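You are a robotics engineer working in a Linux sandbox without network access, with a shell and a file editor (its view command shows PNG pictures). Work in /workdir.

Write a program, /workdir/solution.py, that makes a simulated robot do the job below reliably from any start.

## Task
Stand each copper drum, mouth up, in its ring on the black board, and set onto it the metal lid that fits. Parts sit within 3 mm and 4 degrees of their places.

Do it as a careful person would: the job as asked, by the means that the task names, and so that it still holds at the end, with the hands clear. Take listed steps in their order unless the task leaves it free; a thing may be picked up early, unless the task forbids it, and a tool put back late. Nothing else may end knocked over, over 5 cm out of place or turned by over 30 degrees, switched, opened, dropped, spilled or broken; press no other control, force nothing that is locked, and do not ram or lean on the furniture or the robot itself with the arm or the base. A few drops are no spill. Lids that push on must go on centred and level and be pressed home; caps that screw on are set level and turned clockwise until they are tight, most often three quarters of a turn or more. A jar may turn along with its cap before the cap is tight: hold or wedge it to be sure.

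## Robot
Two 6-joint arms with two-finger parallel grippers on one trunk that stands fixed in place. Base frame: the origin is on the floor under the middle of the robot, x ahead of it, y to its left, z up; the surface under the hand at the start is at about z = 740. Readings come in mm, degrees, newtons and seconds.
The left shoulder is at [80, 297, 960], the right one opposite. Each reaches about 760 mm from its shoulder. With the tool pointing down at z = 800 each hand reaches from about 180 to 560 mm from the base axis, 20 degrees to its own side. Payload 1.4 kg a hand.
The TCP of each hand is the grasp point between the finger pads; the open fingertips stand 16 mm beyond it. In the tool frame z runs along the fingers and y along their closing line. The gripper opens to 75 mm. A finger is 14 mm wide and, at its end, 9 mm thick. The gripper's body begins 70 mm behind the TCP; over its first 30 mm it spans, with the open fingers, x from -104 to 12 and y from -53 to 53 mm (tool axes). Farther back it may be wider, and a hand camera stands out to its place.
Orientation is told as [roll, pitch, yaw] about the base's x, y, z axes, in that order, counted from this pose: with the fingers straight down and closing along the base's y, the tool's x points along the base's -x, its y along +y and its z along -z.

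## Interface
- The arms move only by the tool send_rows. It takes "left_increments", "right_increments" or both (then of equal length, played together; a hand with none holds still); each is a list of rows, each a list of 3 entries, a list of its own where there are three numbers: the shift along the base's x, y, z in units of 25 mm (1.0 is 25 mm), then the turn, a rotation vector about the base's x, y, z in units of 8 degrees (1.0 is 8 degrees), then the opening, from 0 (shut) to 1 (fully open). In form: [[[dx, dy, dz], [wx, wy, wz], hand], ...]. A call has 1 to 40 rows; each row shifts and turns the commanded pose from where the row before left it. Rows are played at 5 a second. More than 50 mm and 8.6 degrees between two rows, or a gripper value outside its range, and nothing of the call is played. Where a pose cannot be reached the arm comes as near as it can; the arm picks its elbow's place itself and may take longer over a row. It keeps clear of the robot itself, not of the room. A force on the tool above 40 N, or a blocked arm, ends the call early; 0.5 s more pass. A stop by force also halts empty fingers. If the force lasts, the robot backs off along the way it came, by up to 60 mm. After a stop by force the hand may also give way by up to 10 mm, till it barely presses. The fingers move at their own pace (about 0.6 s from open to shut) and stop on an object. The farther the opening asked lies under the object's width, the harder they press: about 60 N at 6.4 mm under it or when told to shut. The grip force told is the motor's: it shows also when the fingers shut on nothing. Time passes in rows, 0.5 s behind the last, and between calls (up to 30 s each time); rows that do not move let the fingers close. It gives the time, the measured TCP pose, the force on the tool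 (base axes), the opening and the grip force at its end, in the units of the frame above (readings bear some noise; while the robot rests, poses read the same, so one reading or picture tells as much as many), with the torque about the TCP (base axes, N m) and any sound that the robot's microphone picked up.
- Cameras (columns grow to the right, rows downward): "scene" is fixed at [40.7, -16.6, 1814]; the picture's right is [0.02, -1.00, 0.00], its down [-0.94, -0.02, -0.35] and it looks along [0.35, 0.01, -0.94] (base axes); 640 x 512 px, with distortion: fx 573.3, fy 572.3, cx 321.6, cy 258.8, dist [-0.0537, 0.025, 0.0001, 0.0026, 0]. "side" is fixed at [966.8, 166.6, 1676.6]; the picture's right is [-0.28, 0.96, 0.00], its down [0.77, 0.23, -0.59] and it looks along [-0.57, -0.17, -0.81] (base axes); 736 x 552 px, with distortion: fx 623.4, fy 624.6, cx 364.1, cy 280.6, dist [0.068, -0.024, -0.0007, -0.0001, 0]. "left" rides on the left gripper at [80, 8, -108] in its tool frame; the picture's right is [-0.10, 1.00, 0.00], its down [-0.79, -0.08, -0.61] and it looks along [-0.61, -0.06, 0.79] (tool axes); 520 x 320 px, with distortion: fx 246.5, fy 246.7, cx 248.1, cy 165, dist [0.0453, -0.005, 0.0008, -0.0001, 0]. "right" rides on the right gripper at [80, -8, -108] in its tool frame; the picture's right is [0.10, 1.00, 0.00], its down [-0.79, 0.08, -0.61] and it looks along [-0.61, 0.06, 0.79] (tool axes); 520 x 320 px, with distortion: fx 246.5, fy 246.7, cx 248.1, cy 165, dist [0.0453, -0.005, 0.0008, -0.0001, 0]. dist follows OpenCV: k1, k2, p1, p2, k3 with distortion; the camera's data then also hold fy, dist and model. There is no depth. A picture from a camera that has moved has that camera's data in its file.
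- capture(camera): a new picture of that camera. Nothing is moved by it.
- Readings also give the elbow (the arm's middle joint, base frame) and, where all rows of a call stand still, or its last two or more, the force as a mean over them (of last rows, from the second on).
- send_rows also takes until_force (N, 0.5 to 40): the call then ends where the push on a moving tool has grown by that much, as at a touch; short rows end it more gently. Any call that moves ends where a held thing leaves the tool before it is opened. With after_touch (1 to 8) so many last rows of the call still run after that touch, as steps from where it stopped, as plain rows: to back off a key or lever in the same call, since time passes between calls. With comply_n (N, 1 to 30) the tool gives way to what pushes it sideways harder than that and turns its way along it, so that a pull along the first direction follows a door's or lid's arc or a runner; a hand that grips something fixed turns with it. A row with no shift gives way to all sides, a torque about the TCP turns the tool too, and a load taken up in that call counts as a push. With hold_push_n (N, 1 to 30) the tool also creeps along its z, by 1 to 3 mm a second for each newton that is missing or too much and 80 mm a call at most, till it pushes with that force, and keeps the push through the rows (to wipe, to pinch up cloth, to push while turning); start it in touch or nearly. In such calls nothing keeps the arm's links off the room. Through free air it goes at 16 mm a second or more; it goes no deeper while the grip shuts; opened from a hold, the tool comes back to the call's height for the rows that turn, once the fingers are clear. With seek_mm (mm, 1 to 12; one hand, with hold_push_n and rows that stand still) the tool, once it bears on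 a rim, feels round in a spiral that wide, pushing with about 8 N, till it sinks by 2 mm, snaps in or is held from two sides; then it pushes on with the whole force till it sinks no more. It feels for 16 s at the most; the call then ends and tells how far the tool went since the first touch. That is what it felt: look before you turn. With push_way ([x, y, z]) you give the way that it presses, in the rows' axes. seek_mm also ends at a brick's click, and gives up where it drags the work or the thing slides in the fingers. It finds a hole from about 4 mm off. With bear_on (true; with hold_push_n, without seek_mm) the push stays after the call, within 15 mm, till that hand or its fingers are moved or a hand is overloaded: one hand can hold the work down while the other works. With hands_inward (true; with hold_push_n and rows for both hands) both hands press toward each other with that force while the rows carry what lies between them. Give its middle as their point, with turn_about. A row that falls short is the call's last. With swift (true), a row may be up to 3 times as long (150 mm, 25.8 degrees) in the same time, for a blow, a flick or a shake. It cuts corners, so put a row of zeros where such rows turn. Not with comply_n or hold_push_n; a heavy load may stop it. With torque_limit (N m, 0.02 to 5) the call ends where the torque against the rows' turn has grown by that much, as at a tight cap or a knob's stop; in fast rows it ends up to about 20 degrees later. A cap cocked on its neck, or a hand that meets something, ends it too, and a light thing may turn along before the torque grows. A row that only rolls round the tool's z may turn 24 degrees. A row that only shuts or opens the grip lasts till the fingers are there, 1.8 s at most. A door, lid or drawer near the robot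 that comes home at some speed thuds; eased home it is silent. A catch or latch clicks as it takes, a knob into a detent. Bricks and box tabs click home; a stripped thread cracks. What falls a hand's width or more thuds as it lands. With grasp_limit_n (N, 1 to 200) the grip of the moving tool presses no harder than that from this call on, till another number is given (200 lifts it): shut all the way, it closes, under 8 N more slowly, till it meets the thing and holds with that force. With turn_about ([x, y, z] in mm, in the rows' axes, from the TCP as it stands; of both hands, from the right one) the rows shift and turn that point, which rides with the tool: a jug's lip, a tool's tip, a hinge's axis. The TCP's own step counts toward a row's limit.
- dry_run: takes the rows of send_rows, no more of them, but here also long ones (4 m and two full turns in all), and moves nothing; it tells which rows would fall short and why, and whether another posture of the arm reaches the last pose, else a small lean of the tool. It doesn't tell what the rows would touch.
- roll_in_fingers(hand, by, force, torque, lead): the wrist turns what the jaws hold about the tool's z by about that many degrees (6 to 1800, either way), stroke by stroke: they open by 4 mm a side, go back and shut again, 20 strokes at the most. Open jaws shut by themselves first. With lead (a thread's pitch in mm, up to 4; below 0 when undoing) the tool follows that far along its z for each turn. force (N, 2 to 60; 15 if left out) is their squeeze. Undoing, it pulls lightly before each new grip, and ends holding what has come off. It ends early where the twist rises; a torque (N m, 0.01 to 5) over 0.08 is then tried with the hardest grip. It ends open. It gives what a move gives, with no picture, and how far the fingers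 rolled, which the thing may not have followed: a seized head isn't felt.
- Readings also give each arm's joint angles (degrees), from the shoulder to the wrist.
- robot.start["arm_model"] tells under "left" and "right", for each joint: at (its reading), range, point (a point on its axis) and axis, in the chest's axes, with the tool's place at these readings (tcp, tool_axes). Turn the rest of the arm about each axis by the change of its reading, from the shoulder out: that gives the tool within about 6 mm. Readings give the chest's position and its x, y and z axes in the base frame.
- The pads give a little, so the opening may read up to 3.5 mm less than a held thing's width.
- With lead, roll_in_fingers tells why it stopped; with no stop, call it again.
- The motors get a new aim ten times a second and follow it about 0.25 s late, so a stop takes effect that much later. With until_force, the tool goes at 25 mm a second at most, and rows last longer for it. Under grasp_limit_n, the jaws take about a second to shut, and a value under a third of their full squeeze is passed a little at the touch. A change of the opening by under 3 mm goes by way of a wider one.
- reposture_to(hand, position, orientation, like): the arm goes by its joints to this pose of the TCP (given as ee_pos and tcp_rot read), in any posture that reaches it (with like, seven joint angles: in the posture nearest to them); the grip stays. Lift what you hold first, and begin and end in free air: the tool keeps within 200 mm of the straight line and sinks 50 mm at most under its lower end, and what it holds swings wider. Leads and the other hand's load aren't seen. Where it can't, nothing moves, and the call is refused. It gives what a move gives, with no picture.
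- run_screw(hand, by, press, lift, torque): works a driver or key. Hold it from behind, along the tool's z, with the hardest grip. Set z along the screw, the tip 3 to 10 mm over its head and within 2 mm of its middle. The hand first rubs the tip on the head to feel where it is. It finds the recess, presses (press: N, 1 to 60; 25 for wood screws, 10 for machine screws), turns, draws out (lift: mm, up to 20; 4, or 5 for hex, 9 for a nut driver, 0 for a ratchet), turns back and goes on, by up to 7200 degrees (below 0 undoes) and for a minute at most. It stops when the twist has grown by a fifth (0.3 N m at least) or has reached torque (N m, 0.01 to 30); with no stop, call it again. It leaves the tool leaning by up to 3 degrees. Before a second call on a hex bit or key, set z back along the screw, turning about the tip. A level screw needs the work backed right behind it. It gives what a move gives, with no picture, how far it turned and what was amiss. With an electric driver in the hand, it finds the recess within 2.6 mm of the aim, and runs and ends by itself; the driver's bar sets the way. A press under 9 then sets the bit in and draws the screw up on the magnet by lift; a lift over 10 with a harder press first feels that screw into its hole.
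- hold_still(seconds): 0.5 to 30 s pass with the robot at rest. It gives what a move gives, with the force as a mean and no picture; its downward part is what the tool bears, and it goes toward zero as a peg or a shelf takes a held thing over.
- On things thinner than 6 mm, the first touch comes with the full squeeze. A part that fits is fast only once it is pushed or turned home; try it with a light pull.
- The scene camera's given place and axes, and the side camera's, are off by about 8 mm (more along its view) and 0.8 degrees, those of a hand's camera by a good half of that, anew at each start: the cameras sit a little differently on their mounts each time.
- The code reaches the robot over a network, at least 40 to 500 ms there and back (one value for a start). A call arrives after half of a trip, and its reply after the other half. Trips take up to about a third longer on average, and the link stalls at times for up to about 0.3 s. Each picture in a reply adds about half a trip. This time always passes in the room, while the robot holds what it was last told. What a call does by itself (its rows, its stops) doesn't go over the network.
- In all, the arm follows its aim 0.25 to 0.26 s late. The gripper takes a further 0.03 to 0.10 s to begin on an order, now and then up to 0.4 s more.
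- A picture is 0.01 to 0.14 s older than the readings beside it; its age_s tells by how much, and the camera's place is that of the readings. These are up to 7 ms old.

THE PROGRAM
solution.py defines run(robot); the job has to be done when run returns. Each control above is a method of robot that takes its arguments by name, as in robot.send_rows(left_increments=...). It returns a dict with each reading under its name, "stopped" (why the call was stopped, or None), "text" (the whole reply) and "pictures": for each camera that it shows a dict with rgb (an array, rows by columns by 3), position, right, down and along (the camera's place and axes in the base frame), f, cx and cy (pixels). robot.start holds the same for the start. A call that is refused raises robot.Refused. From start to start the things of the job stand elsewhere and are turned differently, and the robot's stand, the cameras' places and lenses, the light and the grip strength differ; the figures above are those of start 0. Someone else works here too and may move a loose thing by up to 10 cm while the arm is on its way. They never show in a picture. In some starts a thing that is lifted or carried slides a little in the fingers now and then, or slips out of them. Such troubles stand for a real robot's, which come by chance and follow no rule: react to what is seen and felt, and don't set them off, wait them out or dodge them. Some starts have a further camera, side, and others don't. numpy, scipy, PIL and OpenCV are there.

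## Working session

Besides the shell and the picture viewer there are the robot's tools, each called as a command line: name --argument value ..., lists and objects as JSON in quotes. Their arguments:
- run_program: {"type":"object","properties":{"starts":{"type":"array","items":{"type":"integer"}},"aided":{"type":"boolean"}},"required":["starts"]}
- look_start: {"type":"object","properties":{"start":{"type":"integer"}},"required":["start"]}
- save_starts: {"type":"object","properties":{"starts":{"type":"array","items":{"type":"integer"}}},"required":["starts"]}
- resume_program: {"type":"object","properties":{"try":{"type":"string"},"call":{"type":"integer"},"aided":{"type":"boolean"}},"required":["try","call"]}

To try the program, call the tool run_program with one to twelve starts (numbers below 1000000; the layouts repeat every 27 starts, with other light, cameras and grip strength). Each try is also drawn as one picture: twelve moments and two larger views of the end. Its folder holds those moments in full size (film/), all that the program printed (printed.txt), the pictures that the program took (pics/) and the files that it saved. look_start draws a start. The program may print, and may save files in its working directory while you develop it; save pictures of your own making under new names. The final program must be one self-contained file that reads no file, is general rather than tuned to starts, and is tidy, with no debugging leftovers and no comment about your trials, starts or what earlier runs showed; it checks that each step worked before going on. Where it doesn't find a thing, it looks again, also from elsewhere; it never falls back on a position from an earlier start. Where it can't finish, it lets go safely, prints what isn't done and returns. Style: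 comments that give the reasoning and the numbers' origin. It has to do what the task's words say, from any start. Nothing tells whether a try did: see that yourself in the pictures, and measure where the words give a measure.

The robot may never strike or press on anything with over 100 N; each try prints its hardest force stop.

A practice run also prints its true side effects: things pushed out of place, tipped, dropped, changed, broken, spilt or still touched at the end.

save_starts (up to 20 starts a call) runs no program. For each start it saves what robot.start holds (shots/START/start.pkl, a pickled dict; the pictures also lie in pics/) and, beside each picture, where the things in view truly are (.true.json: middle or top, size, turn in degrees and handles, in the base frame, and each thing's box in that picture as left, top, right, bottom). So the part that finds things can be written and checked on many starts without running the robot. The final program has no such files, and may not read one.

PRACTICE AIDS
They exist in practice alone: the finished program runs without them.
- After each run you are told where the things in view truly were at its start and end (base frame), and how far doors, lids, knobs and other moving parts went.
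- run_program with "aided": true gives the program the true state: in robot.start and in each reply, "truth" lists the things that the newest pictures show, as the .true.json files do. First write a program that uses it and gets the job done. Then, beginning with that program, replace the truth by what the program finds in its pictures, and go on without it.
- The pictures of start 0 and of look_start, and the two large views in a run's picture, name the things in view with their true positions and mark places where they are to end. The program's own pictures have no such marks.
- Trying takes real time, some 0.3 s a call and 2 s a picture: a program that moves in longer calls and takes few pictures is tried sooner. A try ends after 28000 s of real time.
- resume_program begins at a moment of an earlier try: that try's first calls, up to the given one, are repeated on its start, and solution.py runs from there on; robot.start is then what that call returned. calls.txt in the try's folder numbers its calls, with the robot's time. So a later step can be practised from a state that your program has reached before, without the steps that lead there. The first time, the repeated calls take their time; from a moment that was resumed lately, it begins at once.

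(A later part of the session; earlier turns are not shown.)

```bash
cd /workdir && cat src/e_job.py
```

```text
# ---------------------------------------------------------------- choosing grasps

GRIP_DEPTH = 4.0                                 # of the TCP under a rim: deeper, the fingers' broad backs meet it
WALL_OPENING, KNOB_OPENING = 40.0, 56.0          # 12 mm or more of play at either side of a wall or a knob
MOST_SLIDE = 10.0                                # half of the 20 mm by which the fingers overlap a wall or a knob
APPROACH = 60.0                                  # a part is first looked at from this far back along the fingers
LEANS = (0, 8, -8, 14, -14, 20, -20, 25, 30, 35, 40, 45, 50)    # of the fingers, about their closing line
EASY_LEANS = LEANS[:7]                           # leaning more, the camera sees too little of the seat
PLINTH_FRONT, PLINTH_HALF_WIDTH = 195.0, 420.0   # the plate that carries the arms, with 25 mm to spare
# Costs share one scale: 10 stands for a lean of 20 degrees, for 7 mm of room round the hand, for a joint
# 6 degrees from its stop, or for a grasp that has failed before.


@dataclass
class Plan:
    arm: Arm
    part: Part
    grasp: np.ndarray                            # the tool's pose in the part's frame
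    pick_yaw: float                              # how the part's frame is turned when taken ...
    put_yaw: float                               # ... and when set down; the parts are round, so any will do
    end: np.ndarray                              # where it is set down ...
    to_seat: bool                                # ... and whether that is its seat, or a spot on the way
    cost: float


def spun(frame, yaw):
    """The pose of a round thing, turned about its own axis to this yaw."""
    return pose(frame[:3, 3], swing(UP, frame[:3, 2]) @ turn(np.asarray(yaw, float)[..., None] * UP))


def backed(tool, distance):
    return tool @ pose((0, 0, -distance))


def working_opening(part):
    return WALL_OPENING if part.is_drum else KNOB_OPENING


def grasps(part, leans):
    """Tool poses in the part's frame, with their leans. The fingers close level, across the wall or the knob."""
    if not part.is_drum:
        return [(pose((0, 0, KNOB_MIDDLE), turn([0, -lean, 0]) @ TOOL_DOWN), lean) for lean in leans]
    # A finger is wider on the side away from the camera; its width lies centred on the curved wall.
    return [(pose((0.22 * lean - 8.5, side * (part.radius - WALL_INSET), part.height - GRIP_DEPTH),
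                  turn([0, -lean, 0]) @ TOOL_DOWN), lean) for lean in leans if lean >= 0 for side in (-1, 1)]


def hand_corners(opening):
    """The corners of the fingers, the gripper's body and the camera, after the robot's description."""
    fingers = [(x, side * (opening / 2 + thickness), z) for side in (-1, 1)
               for x, thickness, z in ((0, 9, 16), (7, 9, 0), (-24, 9, 3), (7, 14, -30), (-38, 14, -10), (7, 24, -55))]
    body = grid([-104, -46, 12], [-53, 0, 53], [-70])
    camera = grid([65, 105], [-28, 0, 28], [-88, -128])         # a box round the camera's stated place
    return np.vstack([fingers, body, camera])


def crowding(tools, opening, tubes):
    """The cost of having a hand at these poses among other things; infinite where it would touch one."""
    points = carry_points(tools, hand_corners(opening))
    room = points[..., 2] - TABLE_Z
    for tube in tubes:
        room = np.minimum(room, tube.clearance(points))
    on_plinth = (points[..., 0] < PLINTH_FRONT) & (np.abs(points[..., 1]) < PLINTH_HALF_WIDTH) & (points[..., 2] < 930)
    room = np.where(on_plinth, 0, room).min(-1)
    return np.where(room > 2.0, np.maximum(0, 16.0 - room) ** 2 / 8.0, np.inf)


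def awkwardness(arm, part, tools, tubes):
    """The cost of taking or leaving a part with the tool at these poses, with the way in and the lift."""
    cost = crowding(tools, working_opening(part), tubes) + arm.strain(tools)
    cost += 0.25 * (arm.strain(shifted(tools, 40.0 * UP)) + arm.strain(backed(tools, APPROACH)))
    for tried_arm, tried in part.tried:                         # what did not work is not simply repeated
        cost += 10.0 * (tried_arm is arm) * (np.linalg.norm(difference(tools, tried), axis=-1) < 25.0)
    return cost


def plan_move(scene, part, start, end, leans, to_seat):
    """The easiest way to take a part from one pose to another in one grasp, or None."""
    options = grasps(part, leans)
    frames, yaws = np.array([grasp for grasp, _ in options]), np.arange(-180, 180, 10.0)
    tubes, best = scene.obstacles(part), None
    lean_cost = np.array([lean ** 2 / 40.0 for _, lean in options])
    for arm in scene.arms:
        taking, leaving = (awkwardness(arm, part, spun(place, yaws)[None] @ frames[:, None], tubes)
                           + (((yaws - arm.chain.bearing(place[:3, 3]) + 180) % 360 - 180) / 70.0) ** 2
                           for place in (start, end))
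        if to_seat:
            # The camera sees widest to its sides: turned square to the board, it sees the other rings.
            leaving += (np.maximum(0, np.abs(yaws) - 10) / 12.0) ** 2
        total = taking.min(1) + leaving.min(1) + lean_cost
        index = total.argmin()
        if np.isfinite(total[index]) and (best is None or total[index] < best.cost):
            pick_yaw, put_yaw = yaws[taking[index].argmin()], yaws[leaving[index].argmin()]
            best = Plan(arm, part, frames[index], pick_yaw, put_yaw, end, to_seat, total[index])
    return best


def free_spots(scene, part):
    """Spots beyond or beside the board, well within the arms' reach, where the part has 15 mm of room."""
    spots = grid(np.arange(320, 570, 15), np.arange(-560, 460, 15), [TABLE_Z])
    return spots[(scene.room(spots, part) > part.radius + 15.0) & (spots[:, 0] > scene.board[0, 3])]


def plan_relay(scene, part, seat):
    """For a part that no one grasp brings home: a move to a free spot from which it can be seated, or None."""
    spots = pose(free_spots(scene, part))
    far = [np.linalg.norm(spots[:, :2, 3] - min((arm.chain.foot for arm in scene.arms),
                                                key=lambda foot: np.linalg.norm(place[:2, 3] - foot)), axis=1)
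           for place in (seat, part.pose)]
    # An upright hand reaches about 440 mm from its shoulder with ease, a leaning one 560.
    rim = part.radius if part.is_drum else 0.0
    awkward = np.maximum(0, far[0] - rim - 440) + 0.5 * np.maximum(0, far[1] - 560) + 0.1 * apart(spots, part.pose)
    tried = [part.pose]
    for spot in spots[np.argsort(awkward)]:
        if len(tried) < 10 and all(apart(spot, other) > 45.0 for other in tried):
            tried.append(spot)
            plan = (plan_move(scene, part, spot, seat, EASY_LEANS, True)
                    and plan_move(scene, part, part.pose, spot, LEANS, False))
            if plan:
                return plan
    return None


# ---------------------------------------------------------------- the job

PATIENCE = 10                                    # attempts at one part before it is left


class Job:
    def __init__(self, robot):
        self.robot = robot
        self.arms = [Arm(robot, side) for side in ("left", "right")]
        self.scene = Scene(robot, self.arms)
        self.held = None                         # (arm, part, the part's pose in the tool's frame)

    def pick(self, plan):
        """From the approach, steer the fingers round the part by sight, shut them and lift it a little."""
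        arm, part = plan.arm, plan.part
        start, back = spun(part.pose, plan.pick_yaw), APPROACH
        # From afar, a part that leans on something by a few degrees passes for a level one.
        slack = CLOSE_UP if part.pose[2, 3] < TABLE_Z + 1.0 and not part.doubts(part.pose) else PERCHED
        for looks in range(8):
            view = arm.look()
            match = self.scene.see(view, part, start, slack)
            note("  afloat", match.pose[2, 3] - self.scene.at_rest(view, part, match.pose)[2, 3])
            note("  see", part.name, round(match.score, 2), round(match.share, 2), match.count, difference(match.pose, start))
            if not self.scene.is_there(view, part, match):
                part.mirages.append(part.pose)
                part.pose = None
                raise Trouble(f"the {part.name} is not where it was seen")
            steady = looks > 0 and apart(match.pose, start) < 4.0
            start = spun(match.pose, plan.pick_yaw)
            grasp = start @ plan.grasp
            miss = (inverse(grasp) @ arm.tool)[:3, 3]
            note("  miss", miss)
            if np.abs(miss).max() < 2.0 + 0.3 * looks:
                break
            if np.isinf(crowding(grasp, working_opening(part), self.scene.obstacles(part)) + arm.strain(grasp, 0.0)):
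                part.pose = shifted(part.pose, (start - part.pose)[:3, 3] * [1, 1, 0])
                raise Trouble(f"the {part.name} stands where this grasp does not fit")
            # 28 mm back, the fingertips are still over the part. They go on only when two looks agree.
            back = 0.0 if steady or back == 0.0 else 28.0
            arm.opening = working_opening(part)
            arm.settle(arm.within_reach(backed(grasp, back)) if back else grasp, within=2.0)
        else:
            raise Trouble(f"the hand does not get into place at the {part.name}")
        self.held = (arm, part, inverse(arm.tool) @ start)
        arm.grip(0.0)
        note("  shut", arm.width)
        arm.load = (part.weight, carry_points(self.held[2], 0.4 * part.height * UP[None])[0])
        if not self.gripping():
            raise Trouble(f"the fingers shut on nothing at the {part.name}")
        arm.move(arm.within_reach(shifted(arm.tool, 30.0 * UP)), 10.0)
        held = self.check_hold(arm.look())
        if np.linalg.norm((held @ plan.grasp - arm.tool)[:3, 3]) > MOST_SLIDE:
            self.lower()
            self.let_go(working_opening(part))
            raise Trouble(f"the {part.name} slid in the fingers and was set back")

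    def gripping(self):
        """Shut on nothing, the jaws read under 0.3 mm; on a drum's wall 2.7 or more, on a knob about 31."""
        arm, part, _ = self.held
        return arm.load is not None and arm.width > (1.2 if part.is_drum else KNOB_RADIUS / 2)

    def check_hold(self, view):
        """Measure the held part anew and return its pose; it may have slid in the fingers, or out of them."""
        arm, part, in_hand = self.held
        match = self.scene.see(view, part, arm.tool @ in_hand, IN_HAND)
        note("  held", round(match.score, 2), round(match.share, 2), match.count, arm.width, difference(match.pose, arm.tool @ in_hand), "tcp in part", (inverse(match.pose) @ arm.tool)[:3, 3])
        if match.share < 0.5 or not self.gripping():
            raise Trouble(f"the {part.name} is not to be seen in the hand")
        self.held = (arm, part, inverse(arm.tool) @ match.pose)
        return match.pose

    def carry(self, end, hover):
        """Bring the held part to `hover` over a pose. Should it slip, it must not fall far: part and hand go just
        25 mm over whatever stands within 18 mm of their way. The swinging arm strays by up to 11."""
        arm, part, in_hand = self.held
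        goal = arm.within_reach(shifted(end, hover * UP) @ inverse(in_hand))
        tools = arm.chain.forward(arm.route(goal, False) + arm.zero)
        foot = part.radius * turn(np.outer(np.arange(0, 360, 10), UP))[:, 0]
        swept = carry_points(tools, np.vstack([hand_corners(arm.width), carry_points(in_hand, foot)]))
        ground = np.full(swept.shape[:2], TABLE_Z + BOARD_HEIGHT)
        for tube in self.scene.tubes(part):
            near = np.linalg.norm(swept[..., :2] - tube.frame[:2, 3], axis=-1) < tube.outer + 18.0
            ground[near] = np.maximum(ground[near], tube.frame[2, 3] + tube.top)
        height = (ground + tools[:, None, 2, 3] - swept[..., 2]).max() + 25.0
        note("  carry", round(height - (arm.tool - arm.tool @ in_hand)[2, 3] - TABLE_Z))
        arm.travel(goal, height, 30.0)

    def tool_for(self, held, seat, height):
        """The tool pose that holds the part square over the seat, at a height."""
        wanted = pose(seat[:3, 3] + height * seat[:3, 2], swing(held[:3, 2], seat[:3, 2]) @ held[:3, :3])
        return wanted @ inverse(held) @ self.held[0].tool

    def lower(self):
        """Let the held part down until something bears it: the soft arm then stays 6 mm short, pressing some 5 N."""
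        arm = self.held[0]
        goal = arm.tool
        while arm.tool[2, 3] < goal[2, 3] + 6.0 and goal[2, 3] > TABLE_Z + 20.0:
            goal = shifted(goal, -4.0 * UP)
            arm.move(goal, 4.0, free=False)

    def let_go(self, opening):
        arm = self.held[0]
        arm.relax()
        arm.grip(opening)
        self.held = None
        arm.move(arm.within_reach(backed(arm.tool, 40.0)), 10.0)

    def put_down(self, spot):
        """Set the held part on the table."""
        arm, part, _ = self.held
        self.carry(spot, 25.0)
        arm.settle(self.tool_for(self.check_hold(arm.look()), spot, 3.0), 8.0, within=3.0, free=False)
        self.lower()
        part.pose = pose(spot[:3, 3])
        self.let_go(working_opening(part))

    def seat_part(self, plan):
        """Line the held part up over its seat, lower it, and let go once it is seen to be home and centred."""
        arm, part, _ = self.held
        seat = self.scene.seat(part)
        # A ring is a funnel that opens 4 mm wider than the wall; a lid's plug has about half that play.
        hover, play = (RING_TOP - RING_FLOOR + 9.0, 2.0) if part.is_drum else (PLUG_HEIGHT + 4.0, 1.0)
        self.carry(spun(plan.end, plan.put_yaw), hover + 22.0)
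        height, aim = hover, np.zeros(2)
        for looks in range(20):
            view = arm.look()
            held = self.check_hold(view)
            board = self.scene.see_board(view, part, held)
            offset = inverse(board @ seat) @ held
            aside, above, tilt = offset[:2, 3], offset[2, 3], angle_between(offset[:3, 2], UP)
            note("  OFFSET", offset[:3, 3], round(tilt, 1), "height", height, "aim", aim)
            leeway = 0.1 * looks                 # the arm's friction sets a limit to how well it can do
            if height < 0:
                if above < 2.3 and np.linalg.norm(aside) < 1.2 + leeway:
                    break
                # The way down drifts alike each time, so aim against that; and a part caught on one side
                # leans toward the hole, by a degree for about 0.4 mm that it has to go.
                aim = np.clip(aim - 0.6 * aside + 0.4 * np.degrees(offset[:2, 2]), -2.5, 2.5)
                height = 3.0 if above < 2.3 else hover
            elif np.linalg.norm(aside - aim) < play + leeway and tilt < 2.0 + leeway and above < height + 6.0:
                height = -3.0 - 2.0 * leeway     # under the seat, so that the soft arm presses lightly
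            goal = self.tool_for(held, board @ seat @ pose((*aim, 0)), height)
            if height == hover:
                arm.settle(goal, 8.0, play)
            else:
                arm.move(goal, 5.0, free=False)
        else:
            self.scene.drums[part.size].seated = False          # under a lid, the drum may be at fault
            raise Trouble(f"the {part.name} does not go home")
        part.pose = self.scene.board @ inverse(board) @ held
        self.let_go(18.0 if part.is_drum else 44.0)             # 6 mm a side: the next drum is close
        self.scene.inspect(arm, part, held)

    def transfer(self, plan):
        """One attempt to bring a part to its seat, or to a spot from which that can be done."""
        arm, part = plan.arm, plan.part
        grasp = spun(part.pose, plan.pick_yaw) @ plan.grasp
        note("PLAN", part.name, arm.side, part.pose[:3, 3], plan.grasp[:3, 3], "lean", round(np.degrees(np.arcsin(plan.grasp[0, 2]))), plan.pick_yaw, plan.put_yaw, round(plan.cost, 1), plan.end[:3, 3], plan.to_seat)
        part.tried.append((arm, grasp))
        arm.travel(backed(grasp, APPROACH), CLEAR_HEIGHT)
        if plan.to_seat and apart(part.pose, plan.end) < 12.0:  # it may have fallen right into its place
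            self.scene.inspect(arm, part, part.pose)
            if part.seated:
                return
        self.pick(plan)
        if plan.to_seat:
            self.seat_part(plan)
        else:
            self.put_down(spun(plan.end, plan.put_yaw))

    def free_hand(self):
        """After a trouble: set down on the table what the hand still holds, and open it."""
        arm, part, in_hand = self.held
        if self.gripping():
            held = arm.tool @ in_hand
            spots = pose(free_spots(self.scene, part), swing(held[:3, 2], UP) @ held[:3, :3])
            cost = awkwardness(arm, part, spots @ inverse(in_hand), self.scene.obstacles(part))
            cost += 0.1 * apart(spots, held)
            if np.isfinite(cost).any() and self.attempt(self.put_down, spots[cost.argmin()]):
                return
        if self.held and self.gripping():
            self.attempt(self.lower)
        part.pose = None
        if self.held:
            self.let_go(working_opening(part))

    def attempt(self, step, *arguments):
        try:
            step(*arguments)
            return True
        except (Trouble, self.robot.Refused) as trouble:
            print(f"A step did not work: {trouble}.")
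            return False

    def clear_away(self):
        """Leave both hands empty and parked, whatever went before."""
        for _ in range(3):
            if self.held:
                self.attempt(self.free_hand)
        for arm in self.arms:
            if not any(self.attempt(arm.park) for _ in range(3)):
                raise Trouble(f"the {arm.side} arm does not get clear")

    def next_plan(self):
        """The drums, then their lids; but first whatever has landed on top of other things.
        A part for which there is no room yet waits until another has gone."""
        scene = self.scene
        waiting = [part for part in scene.parts
                   if not part.seated and part.pose is not None and len(part.tried) < PATIENCE
                   and (part.is_drum or scene.drums[part.size].seated)]
        for part in sorted(waiting, key=lambda part: -max(part.pose[2, 3], TABLE_Z + 3.0)):
            seat = scene.board @ scene.seat(part)
            plan = plan_move(scene, part, part.pose, seat, EASY_LEANS, True) or plan_relay(scene, part, seat)
            if plan:
                return plan
            print(f"No hand can take the {part.name} from where it is.")
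        return None

    def work(self):
        for arm in self.arms:
            self.attempt(arm.anchor)
        self.clear_away()
        self.scene.get_bearings()
        while True:
            self.scene.survey()
            plan = self.next_plan()
            if plan is None:
                return
            self.attempt(self.transfer, plan)
            self.clear_away()


def run(robot):
    job = Job(robot)
    if not job.attempt(job.work):
        job.attempt(job.clear_away)
    left = [part.name for part in job.scene.parts if not part.seated]
    print("Not in place: " + ", ".join(left) + "." if left else "All drums stand in their rings with their lids on.")
```

```bash
cd /workdir && cat src/d_scene.py
```

```text
# ---------------------------------------------------------------- what is where

FOUND = 0.62                                     # a thing in plain view scores 0.8 or more; this lets part be hidden
BENCH = (200.0, 800.0, -800.0, 620.0)            # the stretch in x and y in which things are looked for
# Slack (mm along x, y, z; degrees about them) of a thing ...
ON_TABLE = np.array([10, 10, 8, 1.5, 1.5, 1])    # that stands level, seen from afar
ASKEW = np.array([12, 12, 15, 8, 8, 1])          # that lies anyhow on other things
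RESTING = np.array([12, 12, 2, 8, 8, 1])         # of which it is known what bears it
CLOSE_UP = np.array([6, 6, 4, 1.2, 1.2, 1])      # that stands level before a calibrated hand camera
PERCHED = np.array([6, 6, 8, 4, 4, 1])           # that lies on other things before it
IN_HAND = np.array([4, 4, 4, 4, 4, 1])           # that may have slid or tipped in the fingers


def bench_spots(step):
    return grid(np.arange(*BENCH[:2], step), np.arange(*BENCH[2:], step), [TABLE_Z])


class Scene:
    """The board and the parts as they were last seen, and the means of seeing them."""

    def __init__(self, robot, arms):
        self.robot, self.arms = robot, arms
        self.drums = [Part("drum", size) for size in range(3)]
        self.lids = [Part("lid", size) for size in range(3)]
        # The larger go first: that clears the way for the others, and no lid is carried over a wider open drum.
        self.parts = self.drums[::-1] + self.lids[::-1]
        self.board, self.board_edges = None, board_edges()
        self.corrections = {name: np.eye(4) for name in FIXED_CAMERAS if name in robot.start["pictures"]}

    def seat(self, part):
        """Where a part belongs, in the board's frame. A lid shares out the play between its drum and the ring."""
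        ring = pose((0, RING_Y[part.size], RING_FLOOR))
        if part.is_drum:
            return ring
        drum = self.drums[part.size]
        off_centre = (inverse(self.board @ ring) @ drum.pose)[:2, 3]
        return ring @ pose((*(0.6 * off_centre), drum.height - PLUG_HEIGHT))

    def tubes(self, *without):
        return ring_tubes(self.board) + [tube for part in self.parts if part not in without for tube in part.tubes()]

    def obstacles(self, part):
        """The other things as solids, but for a ring or drum that the part itself lies in."""
        return [tube if apart(tube.frame, part.pose) < tube.inner else replace(tube, inner=0.0)
                for tube in self.tubes(part)]

    def off_board(self, spots):
        local = carry_points(inverse(self.board), spots)[..., :2] - [0, np.mean(BOARD_ENDS)]
        return np.linalg.norm(np.maximum(np.abs(local) - [BOARD_HALF_WIDTH, np.ptp(BOARD_ENDS) / 2], 0), axis=-1)

    def room(self, spots, *without):
        """How far spots on the table are from the board and from the parts."""
        room = self.off_board(spots)
        for part in self.parts:
            if part not in without and part.pose is not None:
                room = np.minimum(room, apart(pose(spots), part.pose) - part.radius)
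        return room

    # ---- the cameras

    def fixed_view(self, name):
        picture = self.robot.capture(camera=name)["pictures"][name]
        return View(picture, self.corrections[name] @ stated_placement(picture))

    def hand_views(self):
        """Views of the whole bench from the hands, for what the fixed cameras do not show."""
        for arm in self.arms:
            for bearing in (45.0, 5.0, -35.0):
                arm.travel(arm.looking_from(bearing * np.sign(arm.chain.foot[1]), 340.0, 990.0, lean=8.0), CLEAR_HEIGHT)
                yield arm.look()
            arm.park()

    def match_board(self, view, frames):
        """The board in the picture of an uncalibrated hand camera, from the best of these poses."""
        slack, reaches = [25, 25, 25, 4, 4, 4], (12, 9, 6, 4, 3, 2, 2)
        return best_of(view.fit(self.board_edges, start, start, slack, ring_tubes(start), reaches)
                       for start in view.candidates(self.board_edges, frames, 4.0, (), 6, 8.0))

    def sight_board(self, arm):
        """Joint angles and the board's pose in the camera's frame, from unlike postures."""
        sightings, inward = [], -np.sign(arm.chain.foot[1])
        for short in (30.0, 80.0):                              # short of the board, it shows clear of the fingers
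            target = self.board[:3, 3] - [short, 0, 0]
            bearing, distance = arm.chain.bearing(target), np.linalg.norm(target[:2] - arm.chain.foot)
            stations = [(bearing - 12 * inward, min(distance, 330), 1010, 25 * inward, 0),
                        (bearing, min(distance, 400), 965, 0, -6),
                        (bearing + 4 * inward, min(distance - 40, 440), 930, bearing - 10 * inward, 12),
                        (bearing - 4 * inward, min(distance + 30, 430), CLEAR_HEIGHT, -15 * inward, 0)]
            shots = []
            for way, far, height, yaw, lean in stations:
                arm.move(arm.looking_from(way, max(far, 235.0), height, yaw, lean), 42.0, straight=False)
                shots.append(arm.snap())
            arm.park()
            arm.find_mount([picture for picture, _ in shots])
            arm.tint = arm.view_of(*shots[0]).tint
            for picture, joints in shots:
                view = arm.view_of(picture, joints)
                # Uncalibrated, the camera may point 9 degrees amiss: try the board turned about the camera.
                turns = pose(view.eye, turn(grid(span(9, 1), span(9, 1), span(9, 1.5)))) @ pose(-view.eye)
                match = self.match_board(view, turns @ self.board)
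                note("  board", round(match.score, 2), match.count, difference(match.pose, self.board))
                if match.score > FOUND:
                    sightings.append((joints, inverse(view.placement) @ match.pose))
            if len(sightings) >= 2:
                return sightings
        raise Trouble(f"the {arm.side} hand's camera does not find the board")

    def get_bearings(self):
        """Find the board, calibrate both arms on it, and bring the fixed cameras into the same frame."""
        spots = grid(np.arange(230, 620, 6), np.arange(-480, 400, 6), span(12, 4))     # it lies along the bench's edge
        frames = pose(np.c_[spots[:, :2], np.full(len(spots), TABLE_Z)], turn(spots[:, 2:] * UP))
        seen = {name: self.fixed_view(name).find(self.board_edges, frames, [20, 20, 10, 0.8, 0.8, 5], width=4.0)[0]
                for name in self.corrections}
        seen = {name: match for name, match in seen.items() if match.score > 0.4}
        best = best_of(seen.values() or [self.match_board(view, frames) for view in self.hand_views()])
        if best.score <= 0.4:
            raise Trouble("the board is not to be seen")
        rough = np.array([*best.pose[:2, 3], difference(best.pose, np.eye(4))[5]])
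        self.board = pose((*rough[:2], TABLE_Z), turn(rough[2] * UP))
        sightings = [(index, *sighting) for index, arm in enumerate(self.arms) for sighting in self.sight_board(arm)]

        def misfit(unknown):
            board, zeros = pose((*unknown[:2], TABLE_Z), turn(unknown[2] * UP)), unknown[3:].reshape(2, 6)
            # Weights: the fixed camera's stated error, and about 2 mm and 0.4 degrees of play in an arm.
            terms = [(unknown[:3] - rough) / [14, 14, 1], (zeros / ZERO_ERROR).ravel()]
            for index, joints, from_camera in sightings:
                arm = self.arms[index]
                seen_at = arm.chain.forward(joints + zeros[index]) @ arm.mount @ from_camera
                terms.append(difference(seen_at, board) / [2, 2, 2, 0.4, 0.4, 0.4])
            return np.concatenate(terms)

        solved = least_squares(misfit, np.r_[rough, np.zeros(12)], loss="soft_l1", f_scale=2.0).x
        self.board = pose((*solved[:2], TABLE_Z), turn(solved[2] * UP))
        for arm, zero in zip(self.arms, solved[3:].reshape(2, 6)):
            arm.zero = zero
        self.corrections = {name: self.board @ inverse(match.pose) for name, match in seen.items()}
        note("calibrated", solved, misfit(solved)[15:].reshape(-1, 6).std(0), *[m.score for m in seen.values()])

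    # ---- from afar

    def outlooks(self):
        """Views to search, the cheapest first, each with whether to try things lying askew in it.
        That comes last: among so many more poses, a false match is far likelier."""
        views = []
        for source in (map(self.fixed_view, self.corrections), self.hand_views()):
            for view in source:
                views.append(view)
                yield view, False
        for view in views:
            yield view, True

    def credit(self, part, match):
        """A match's score, less a tenth for each time that a close look found nothing there."""
        return match.score - 0.1 * part.doubts(match.pose)

    def at_rest(self, view, part, frame):
        """In one picture, depth is unsure: the farthest pose along the line of sight that is not sunk in anything."""
        sight = frame[:3, 3] - view.eye
        frames = shifted(frame, np.outer((np.arange(TABLE_Z, CLEAR_HEIGHT, 2.0) - frame[2, 3]) / sight[2], sight))
        disc = grid(span(part.radius, 4.0), span(part.radius, 4.0), [0])
        inset = part.radius - np.linalg.norm(disc, axis=1)
        disc[inset < 8.0, 2] = PLUG_HEIGHT                      # a lid's flange, or a drum's rounded foot
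        underside = carry_points(frames, disc[inset > 3.0])
        sunk = underside[..., 2] < TABLE_Z + BOARD_HEIGHT * (self.off_board(underside) == 0) - 1.0
        for tube in self.tubes(part):
            sunk |= tube.clearance(underside) == 0
        return frames[sunk.any(1).argmin()]

    def confirms(self, view, part):
        if part.pose is None:
            return False
        match = view.fit(part.edges, part.pose, part.pose, ON_TABLE, self.tubes(part))
        note("  confirm", part.name, round(match.score, 2), difference(match.pose, part.pose))
        # A ring hides much of its drum, but an empty one scores under 0.3.
        least, farthest = (0.5, 5.0) if part.seated else (FOUND, 15.0)
        return self.credit(part, match) > least and apart(match.pose, part.pose) < farthest

    def search(self, view, part, doubted, askew):
        """Matches of a part that stands on the table, or else of one that has landed on other things."""
        spots, tubes = bench_spots(4.0), self.tubes(*doubted)
        free = self.room(spots, *doubted) > part.radius - 12.0              # a rim or flange may overhang the board
        if not askew:
            matches = view.find(part.edges, pose(spots[free]), ON_TABLE, tubes, keep=4)
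            return [replace(match, pose=pose((*match.pose[:2, 3], TABLE_Z))) for match in matches]
        spots = spots[self.room(spots, *doubted) < part.radius]
        spots = np.vstack([spots + height * UP for height in (12.0, 55.0)])     # on the board, or on a drum
        # A part that shows in full has nothing on it: a match in front of it would be made of its edges.
        # Only a lid may lie on or in a drum and still leave enough of it to be seen.
        plain = [tube for other in self.parts if other not in doubted and (part.is_drum or not other.is_drum)
                 for tube in other.tubes()]
        spots = spots[~view.before(spots, plain)]
        step = 7.0 if part.is_drum else 10.0                                # a deep drum's look changes faster
        tilts = grid(span(4 * step, step), span(4 * step, step), [0])
        slants, matches = np.linalg.norm(tilts, axis=1), []
        for level in range(5):
            for tilt in tilts[np.rint(slants / step) == level]:
                for match in view.find(part.edges, pose(spots, turn(tilt)), ASKEW, tubes, keep=2):
                    resting = self.at_rest(view, part, match.pose)
                    match = view.fit(part.edges, resting, resting, RESTING, tubes)
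                    axis, middle = match.pose[:3, 2], match.pose[:3, 3] + part.height / 4 * match.pose[:3, 2]
                    # Seen from over 60 degrees aside, too few edges are left to tell one round thing from another.
                    if angle_between(view.eye - middle, axis) < 60.0 and not view.before(middle[None], plain)[0]:
                        matches.append(match)
            if any(self.credit(part, match) > FOUND + 0.1 for match in matches):
                break
        return matches

    def survey(self):
        """With the arms parked, confirm each part where it was last seen, or else find it."""
        doubted = list(self.parts)

        def sure():
            return [part for part in self.parts if part not in doubted and part.pose is not None]

        def covered(part):
            """A seated drum does not show under a lid, but neither can it have left."""
            return part.is_drum and part.seated and any(
                not other.is_drum and apart(other.pose, part.pose) < part.radius for other in sure())

        for view, askew in self.outlooks():
            for part in self.lids + self.drums:
                if part in doubted and (covered(part) or self.confirms(view, part)):
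                    doubted.remove(part)
            offers = [(self.credit(part, match), part, match.pose)
                      for part in doubted for match in self.search(view, part, doubted, askew)]
            taken = []                           # two matches at one place are one thing, and the better one has it
            for credit, part, place in sorted(offers, key=lambda offer: -offer[0]):
                vacant = all(apart(place, other) > 40.0 for other in taken)
                if part in doubted and credit > FOUND and vacant and not covered(part):
                    part.pose, part.seated = place, False
                    taken.append(place)
                    doubted.remove(part)
                    note("  found", part.name, round(credit, 2), place[:3, 3], angle_between(place[:3, 2], UP))
            doubted = [part for part in doubted if not covered(part)]
            if all(part.missed >= 2 for part in doubted):       # twice missed in all views, it is out of sight
                break
        for part in self.parts:
            part.missed = part.missed + 1 if part in doubted else 0
        for part in doubted:
            part.pose, part.seated = None, False
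        for arm in self.arms:
            arm.park()

    # ---- close up

    def see(self, view, part, around, slack):
        """A part within about three times the slack of a pose. Of two like matches the nearer is the true one."""
        def merit(match):
            step = difference(match.pose, around)
            return match.score - 0.002 * np.linalg.norm(step[:3]) - 0.008 * np.linalg.norm(step[3:5])

        tubes = self.tubes(part)
        matches = [view.fit(part.edges, around, around, slack, tubes)]
        for tilts, enough in (([0], 0.8), (span(3 * slack[3], 6), 0.65)):
            if max(map(merit, matches)) < enough:
                steps = grid(span(15, 3), span(15, 3), span(2.5 * slack[2], 5), tilts, tilts, [0])
                matches += view.find(part.edges, nudged(around, steps), slack, tubes, keep=4, spacing=4.0)
        return max(matches, key=merit)

    def is_there(self, view, part, match):
        """Whether a close match is the part. The sizes look alike, but a wrong one seems a seventh nearer or
        farther: afloat, or sunk in the table, by some 28 mm. The calibration errs by up to 8."""
        height = match.pose[2, 3]
        return match.share > 0.55 and TABLE_Z - 16.0 < height < self.at_rest(view, part, match.pose)[2, 3] + 16.0

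    def landmarks(self, view, board, part, part_pose):
        """The edges of the board, of its rings and of the other parts seated on it that this view shows."""
        shift = board @ inverse(self.board)
        solids = {other: other.tubes(shift @ other.pose) for other in self.parts
                  if other is not part and other.pose is not None}
        common = ring_tubes(board) + part.tubes(part_pose)
        edges = self.board_edges + ring_mouths()
        edges = edges[view.showing(edges, board, common + sum(solids.values(), []))]
        for other in solids:
            if other.seated:
                tubes = common + sum((solids[one] for one in solids if one is not other), [])
                own = (other.edges.channel != COPPER) & view.showing(other.edges, shift @ other.pose, tubes)
                edges += other.edges[own].placed(inverse(self.board) @ other.pose)
        if len(edges.point) < 25:
            raise Trouble("too little of the board is in view")
        return edges

    def see_board(self, view, part, part_pose):
        """The board's pose as this view has it. A ring's foot is easily taken for its top, so starts compete."""
        def fitted(edges, start, reaches):
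            return view.fit(edges, start, pose(start[:3, 3], self.board[:3, :3]), CLOSE_UP, reaches=reaches)

        edges = self.landmarks(view, self.board, part, part_pose)
        steps = grid(span(10, 2), span(10, 2), span(6, 3), span(1.5, 1.5), span(1.5, 1.5), [0])
        starts = [self.board] + view.candidates(edges, nudged(self.board, steps), 3.0, (), 4, 2.5)
        match = max((fitted(edges, start, (6, 4, 3, 2)) for start in starts), key=lambda match: match.share)
        match = fitted(self.landmarks(view, match.pose, part, part_pose), match.pose, (3, 2, 2))
        note("  board", round(match.share, 2), match.count, difference(match.pose, self.board))
        if match.share < 0.5:
            raise Trouble("the board is not clear in the hand's picture")
        return match.pose

    def inspect(self, arm, part, around):
        """Measure a part against its seat and its ring's axis. It must be within 2.3 mm and 2.3 degrees:
        the task's 3 mm, less what this measurement may be off."""
        view, seat = arm.look(), self.seat(part)
        match = self.see(view, part, around, PERCHED)
        if match.share < 0.55:
            part.mirages.append(part.pose)
            part.pose = None
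            raise Trouble(f"the {part.name} is not to be seen at its seat")
        board = self.see_board(view, part, match.pose)
        part.pose = self.board @ inverse(board) @ match.pose
        offset = inverse(self.board @ seat) @ part.pose
        tilt = angle_between(offset[:3, 2], UP)
        note("  INSPECT", part.name, round(match.score, 2), offset[:3, 3], round(tilt, 1), "at", (self.board @ seat)[:3, 3])
        off_ring = apart(seat @ offset, pose((0, RING_Y[part.size], 0)))
        part.seated = max(np.hypot(*offset[:2, 3]), off_ring, offset[2, 3], tilt) < 2.3
        if part.seated:
            part.pose = self.board @ seat @ pose((*offset[:2, 3], 0))
```

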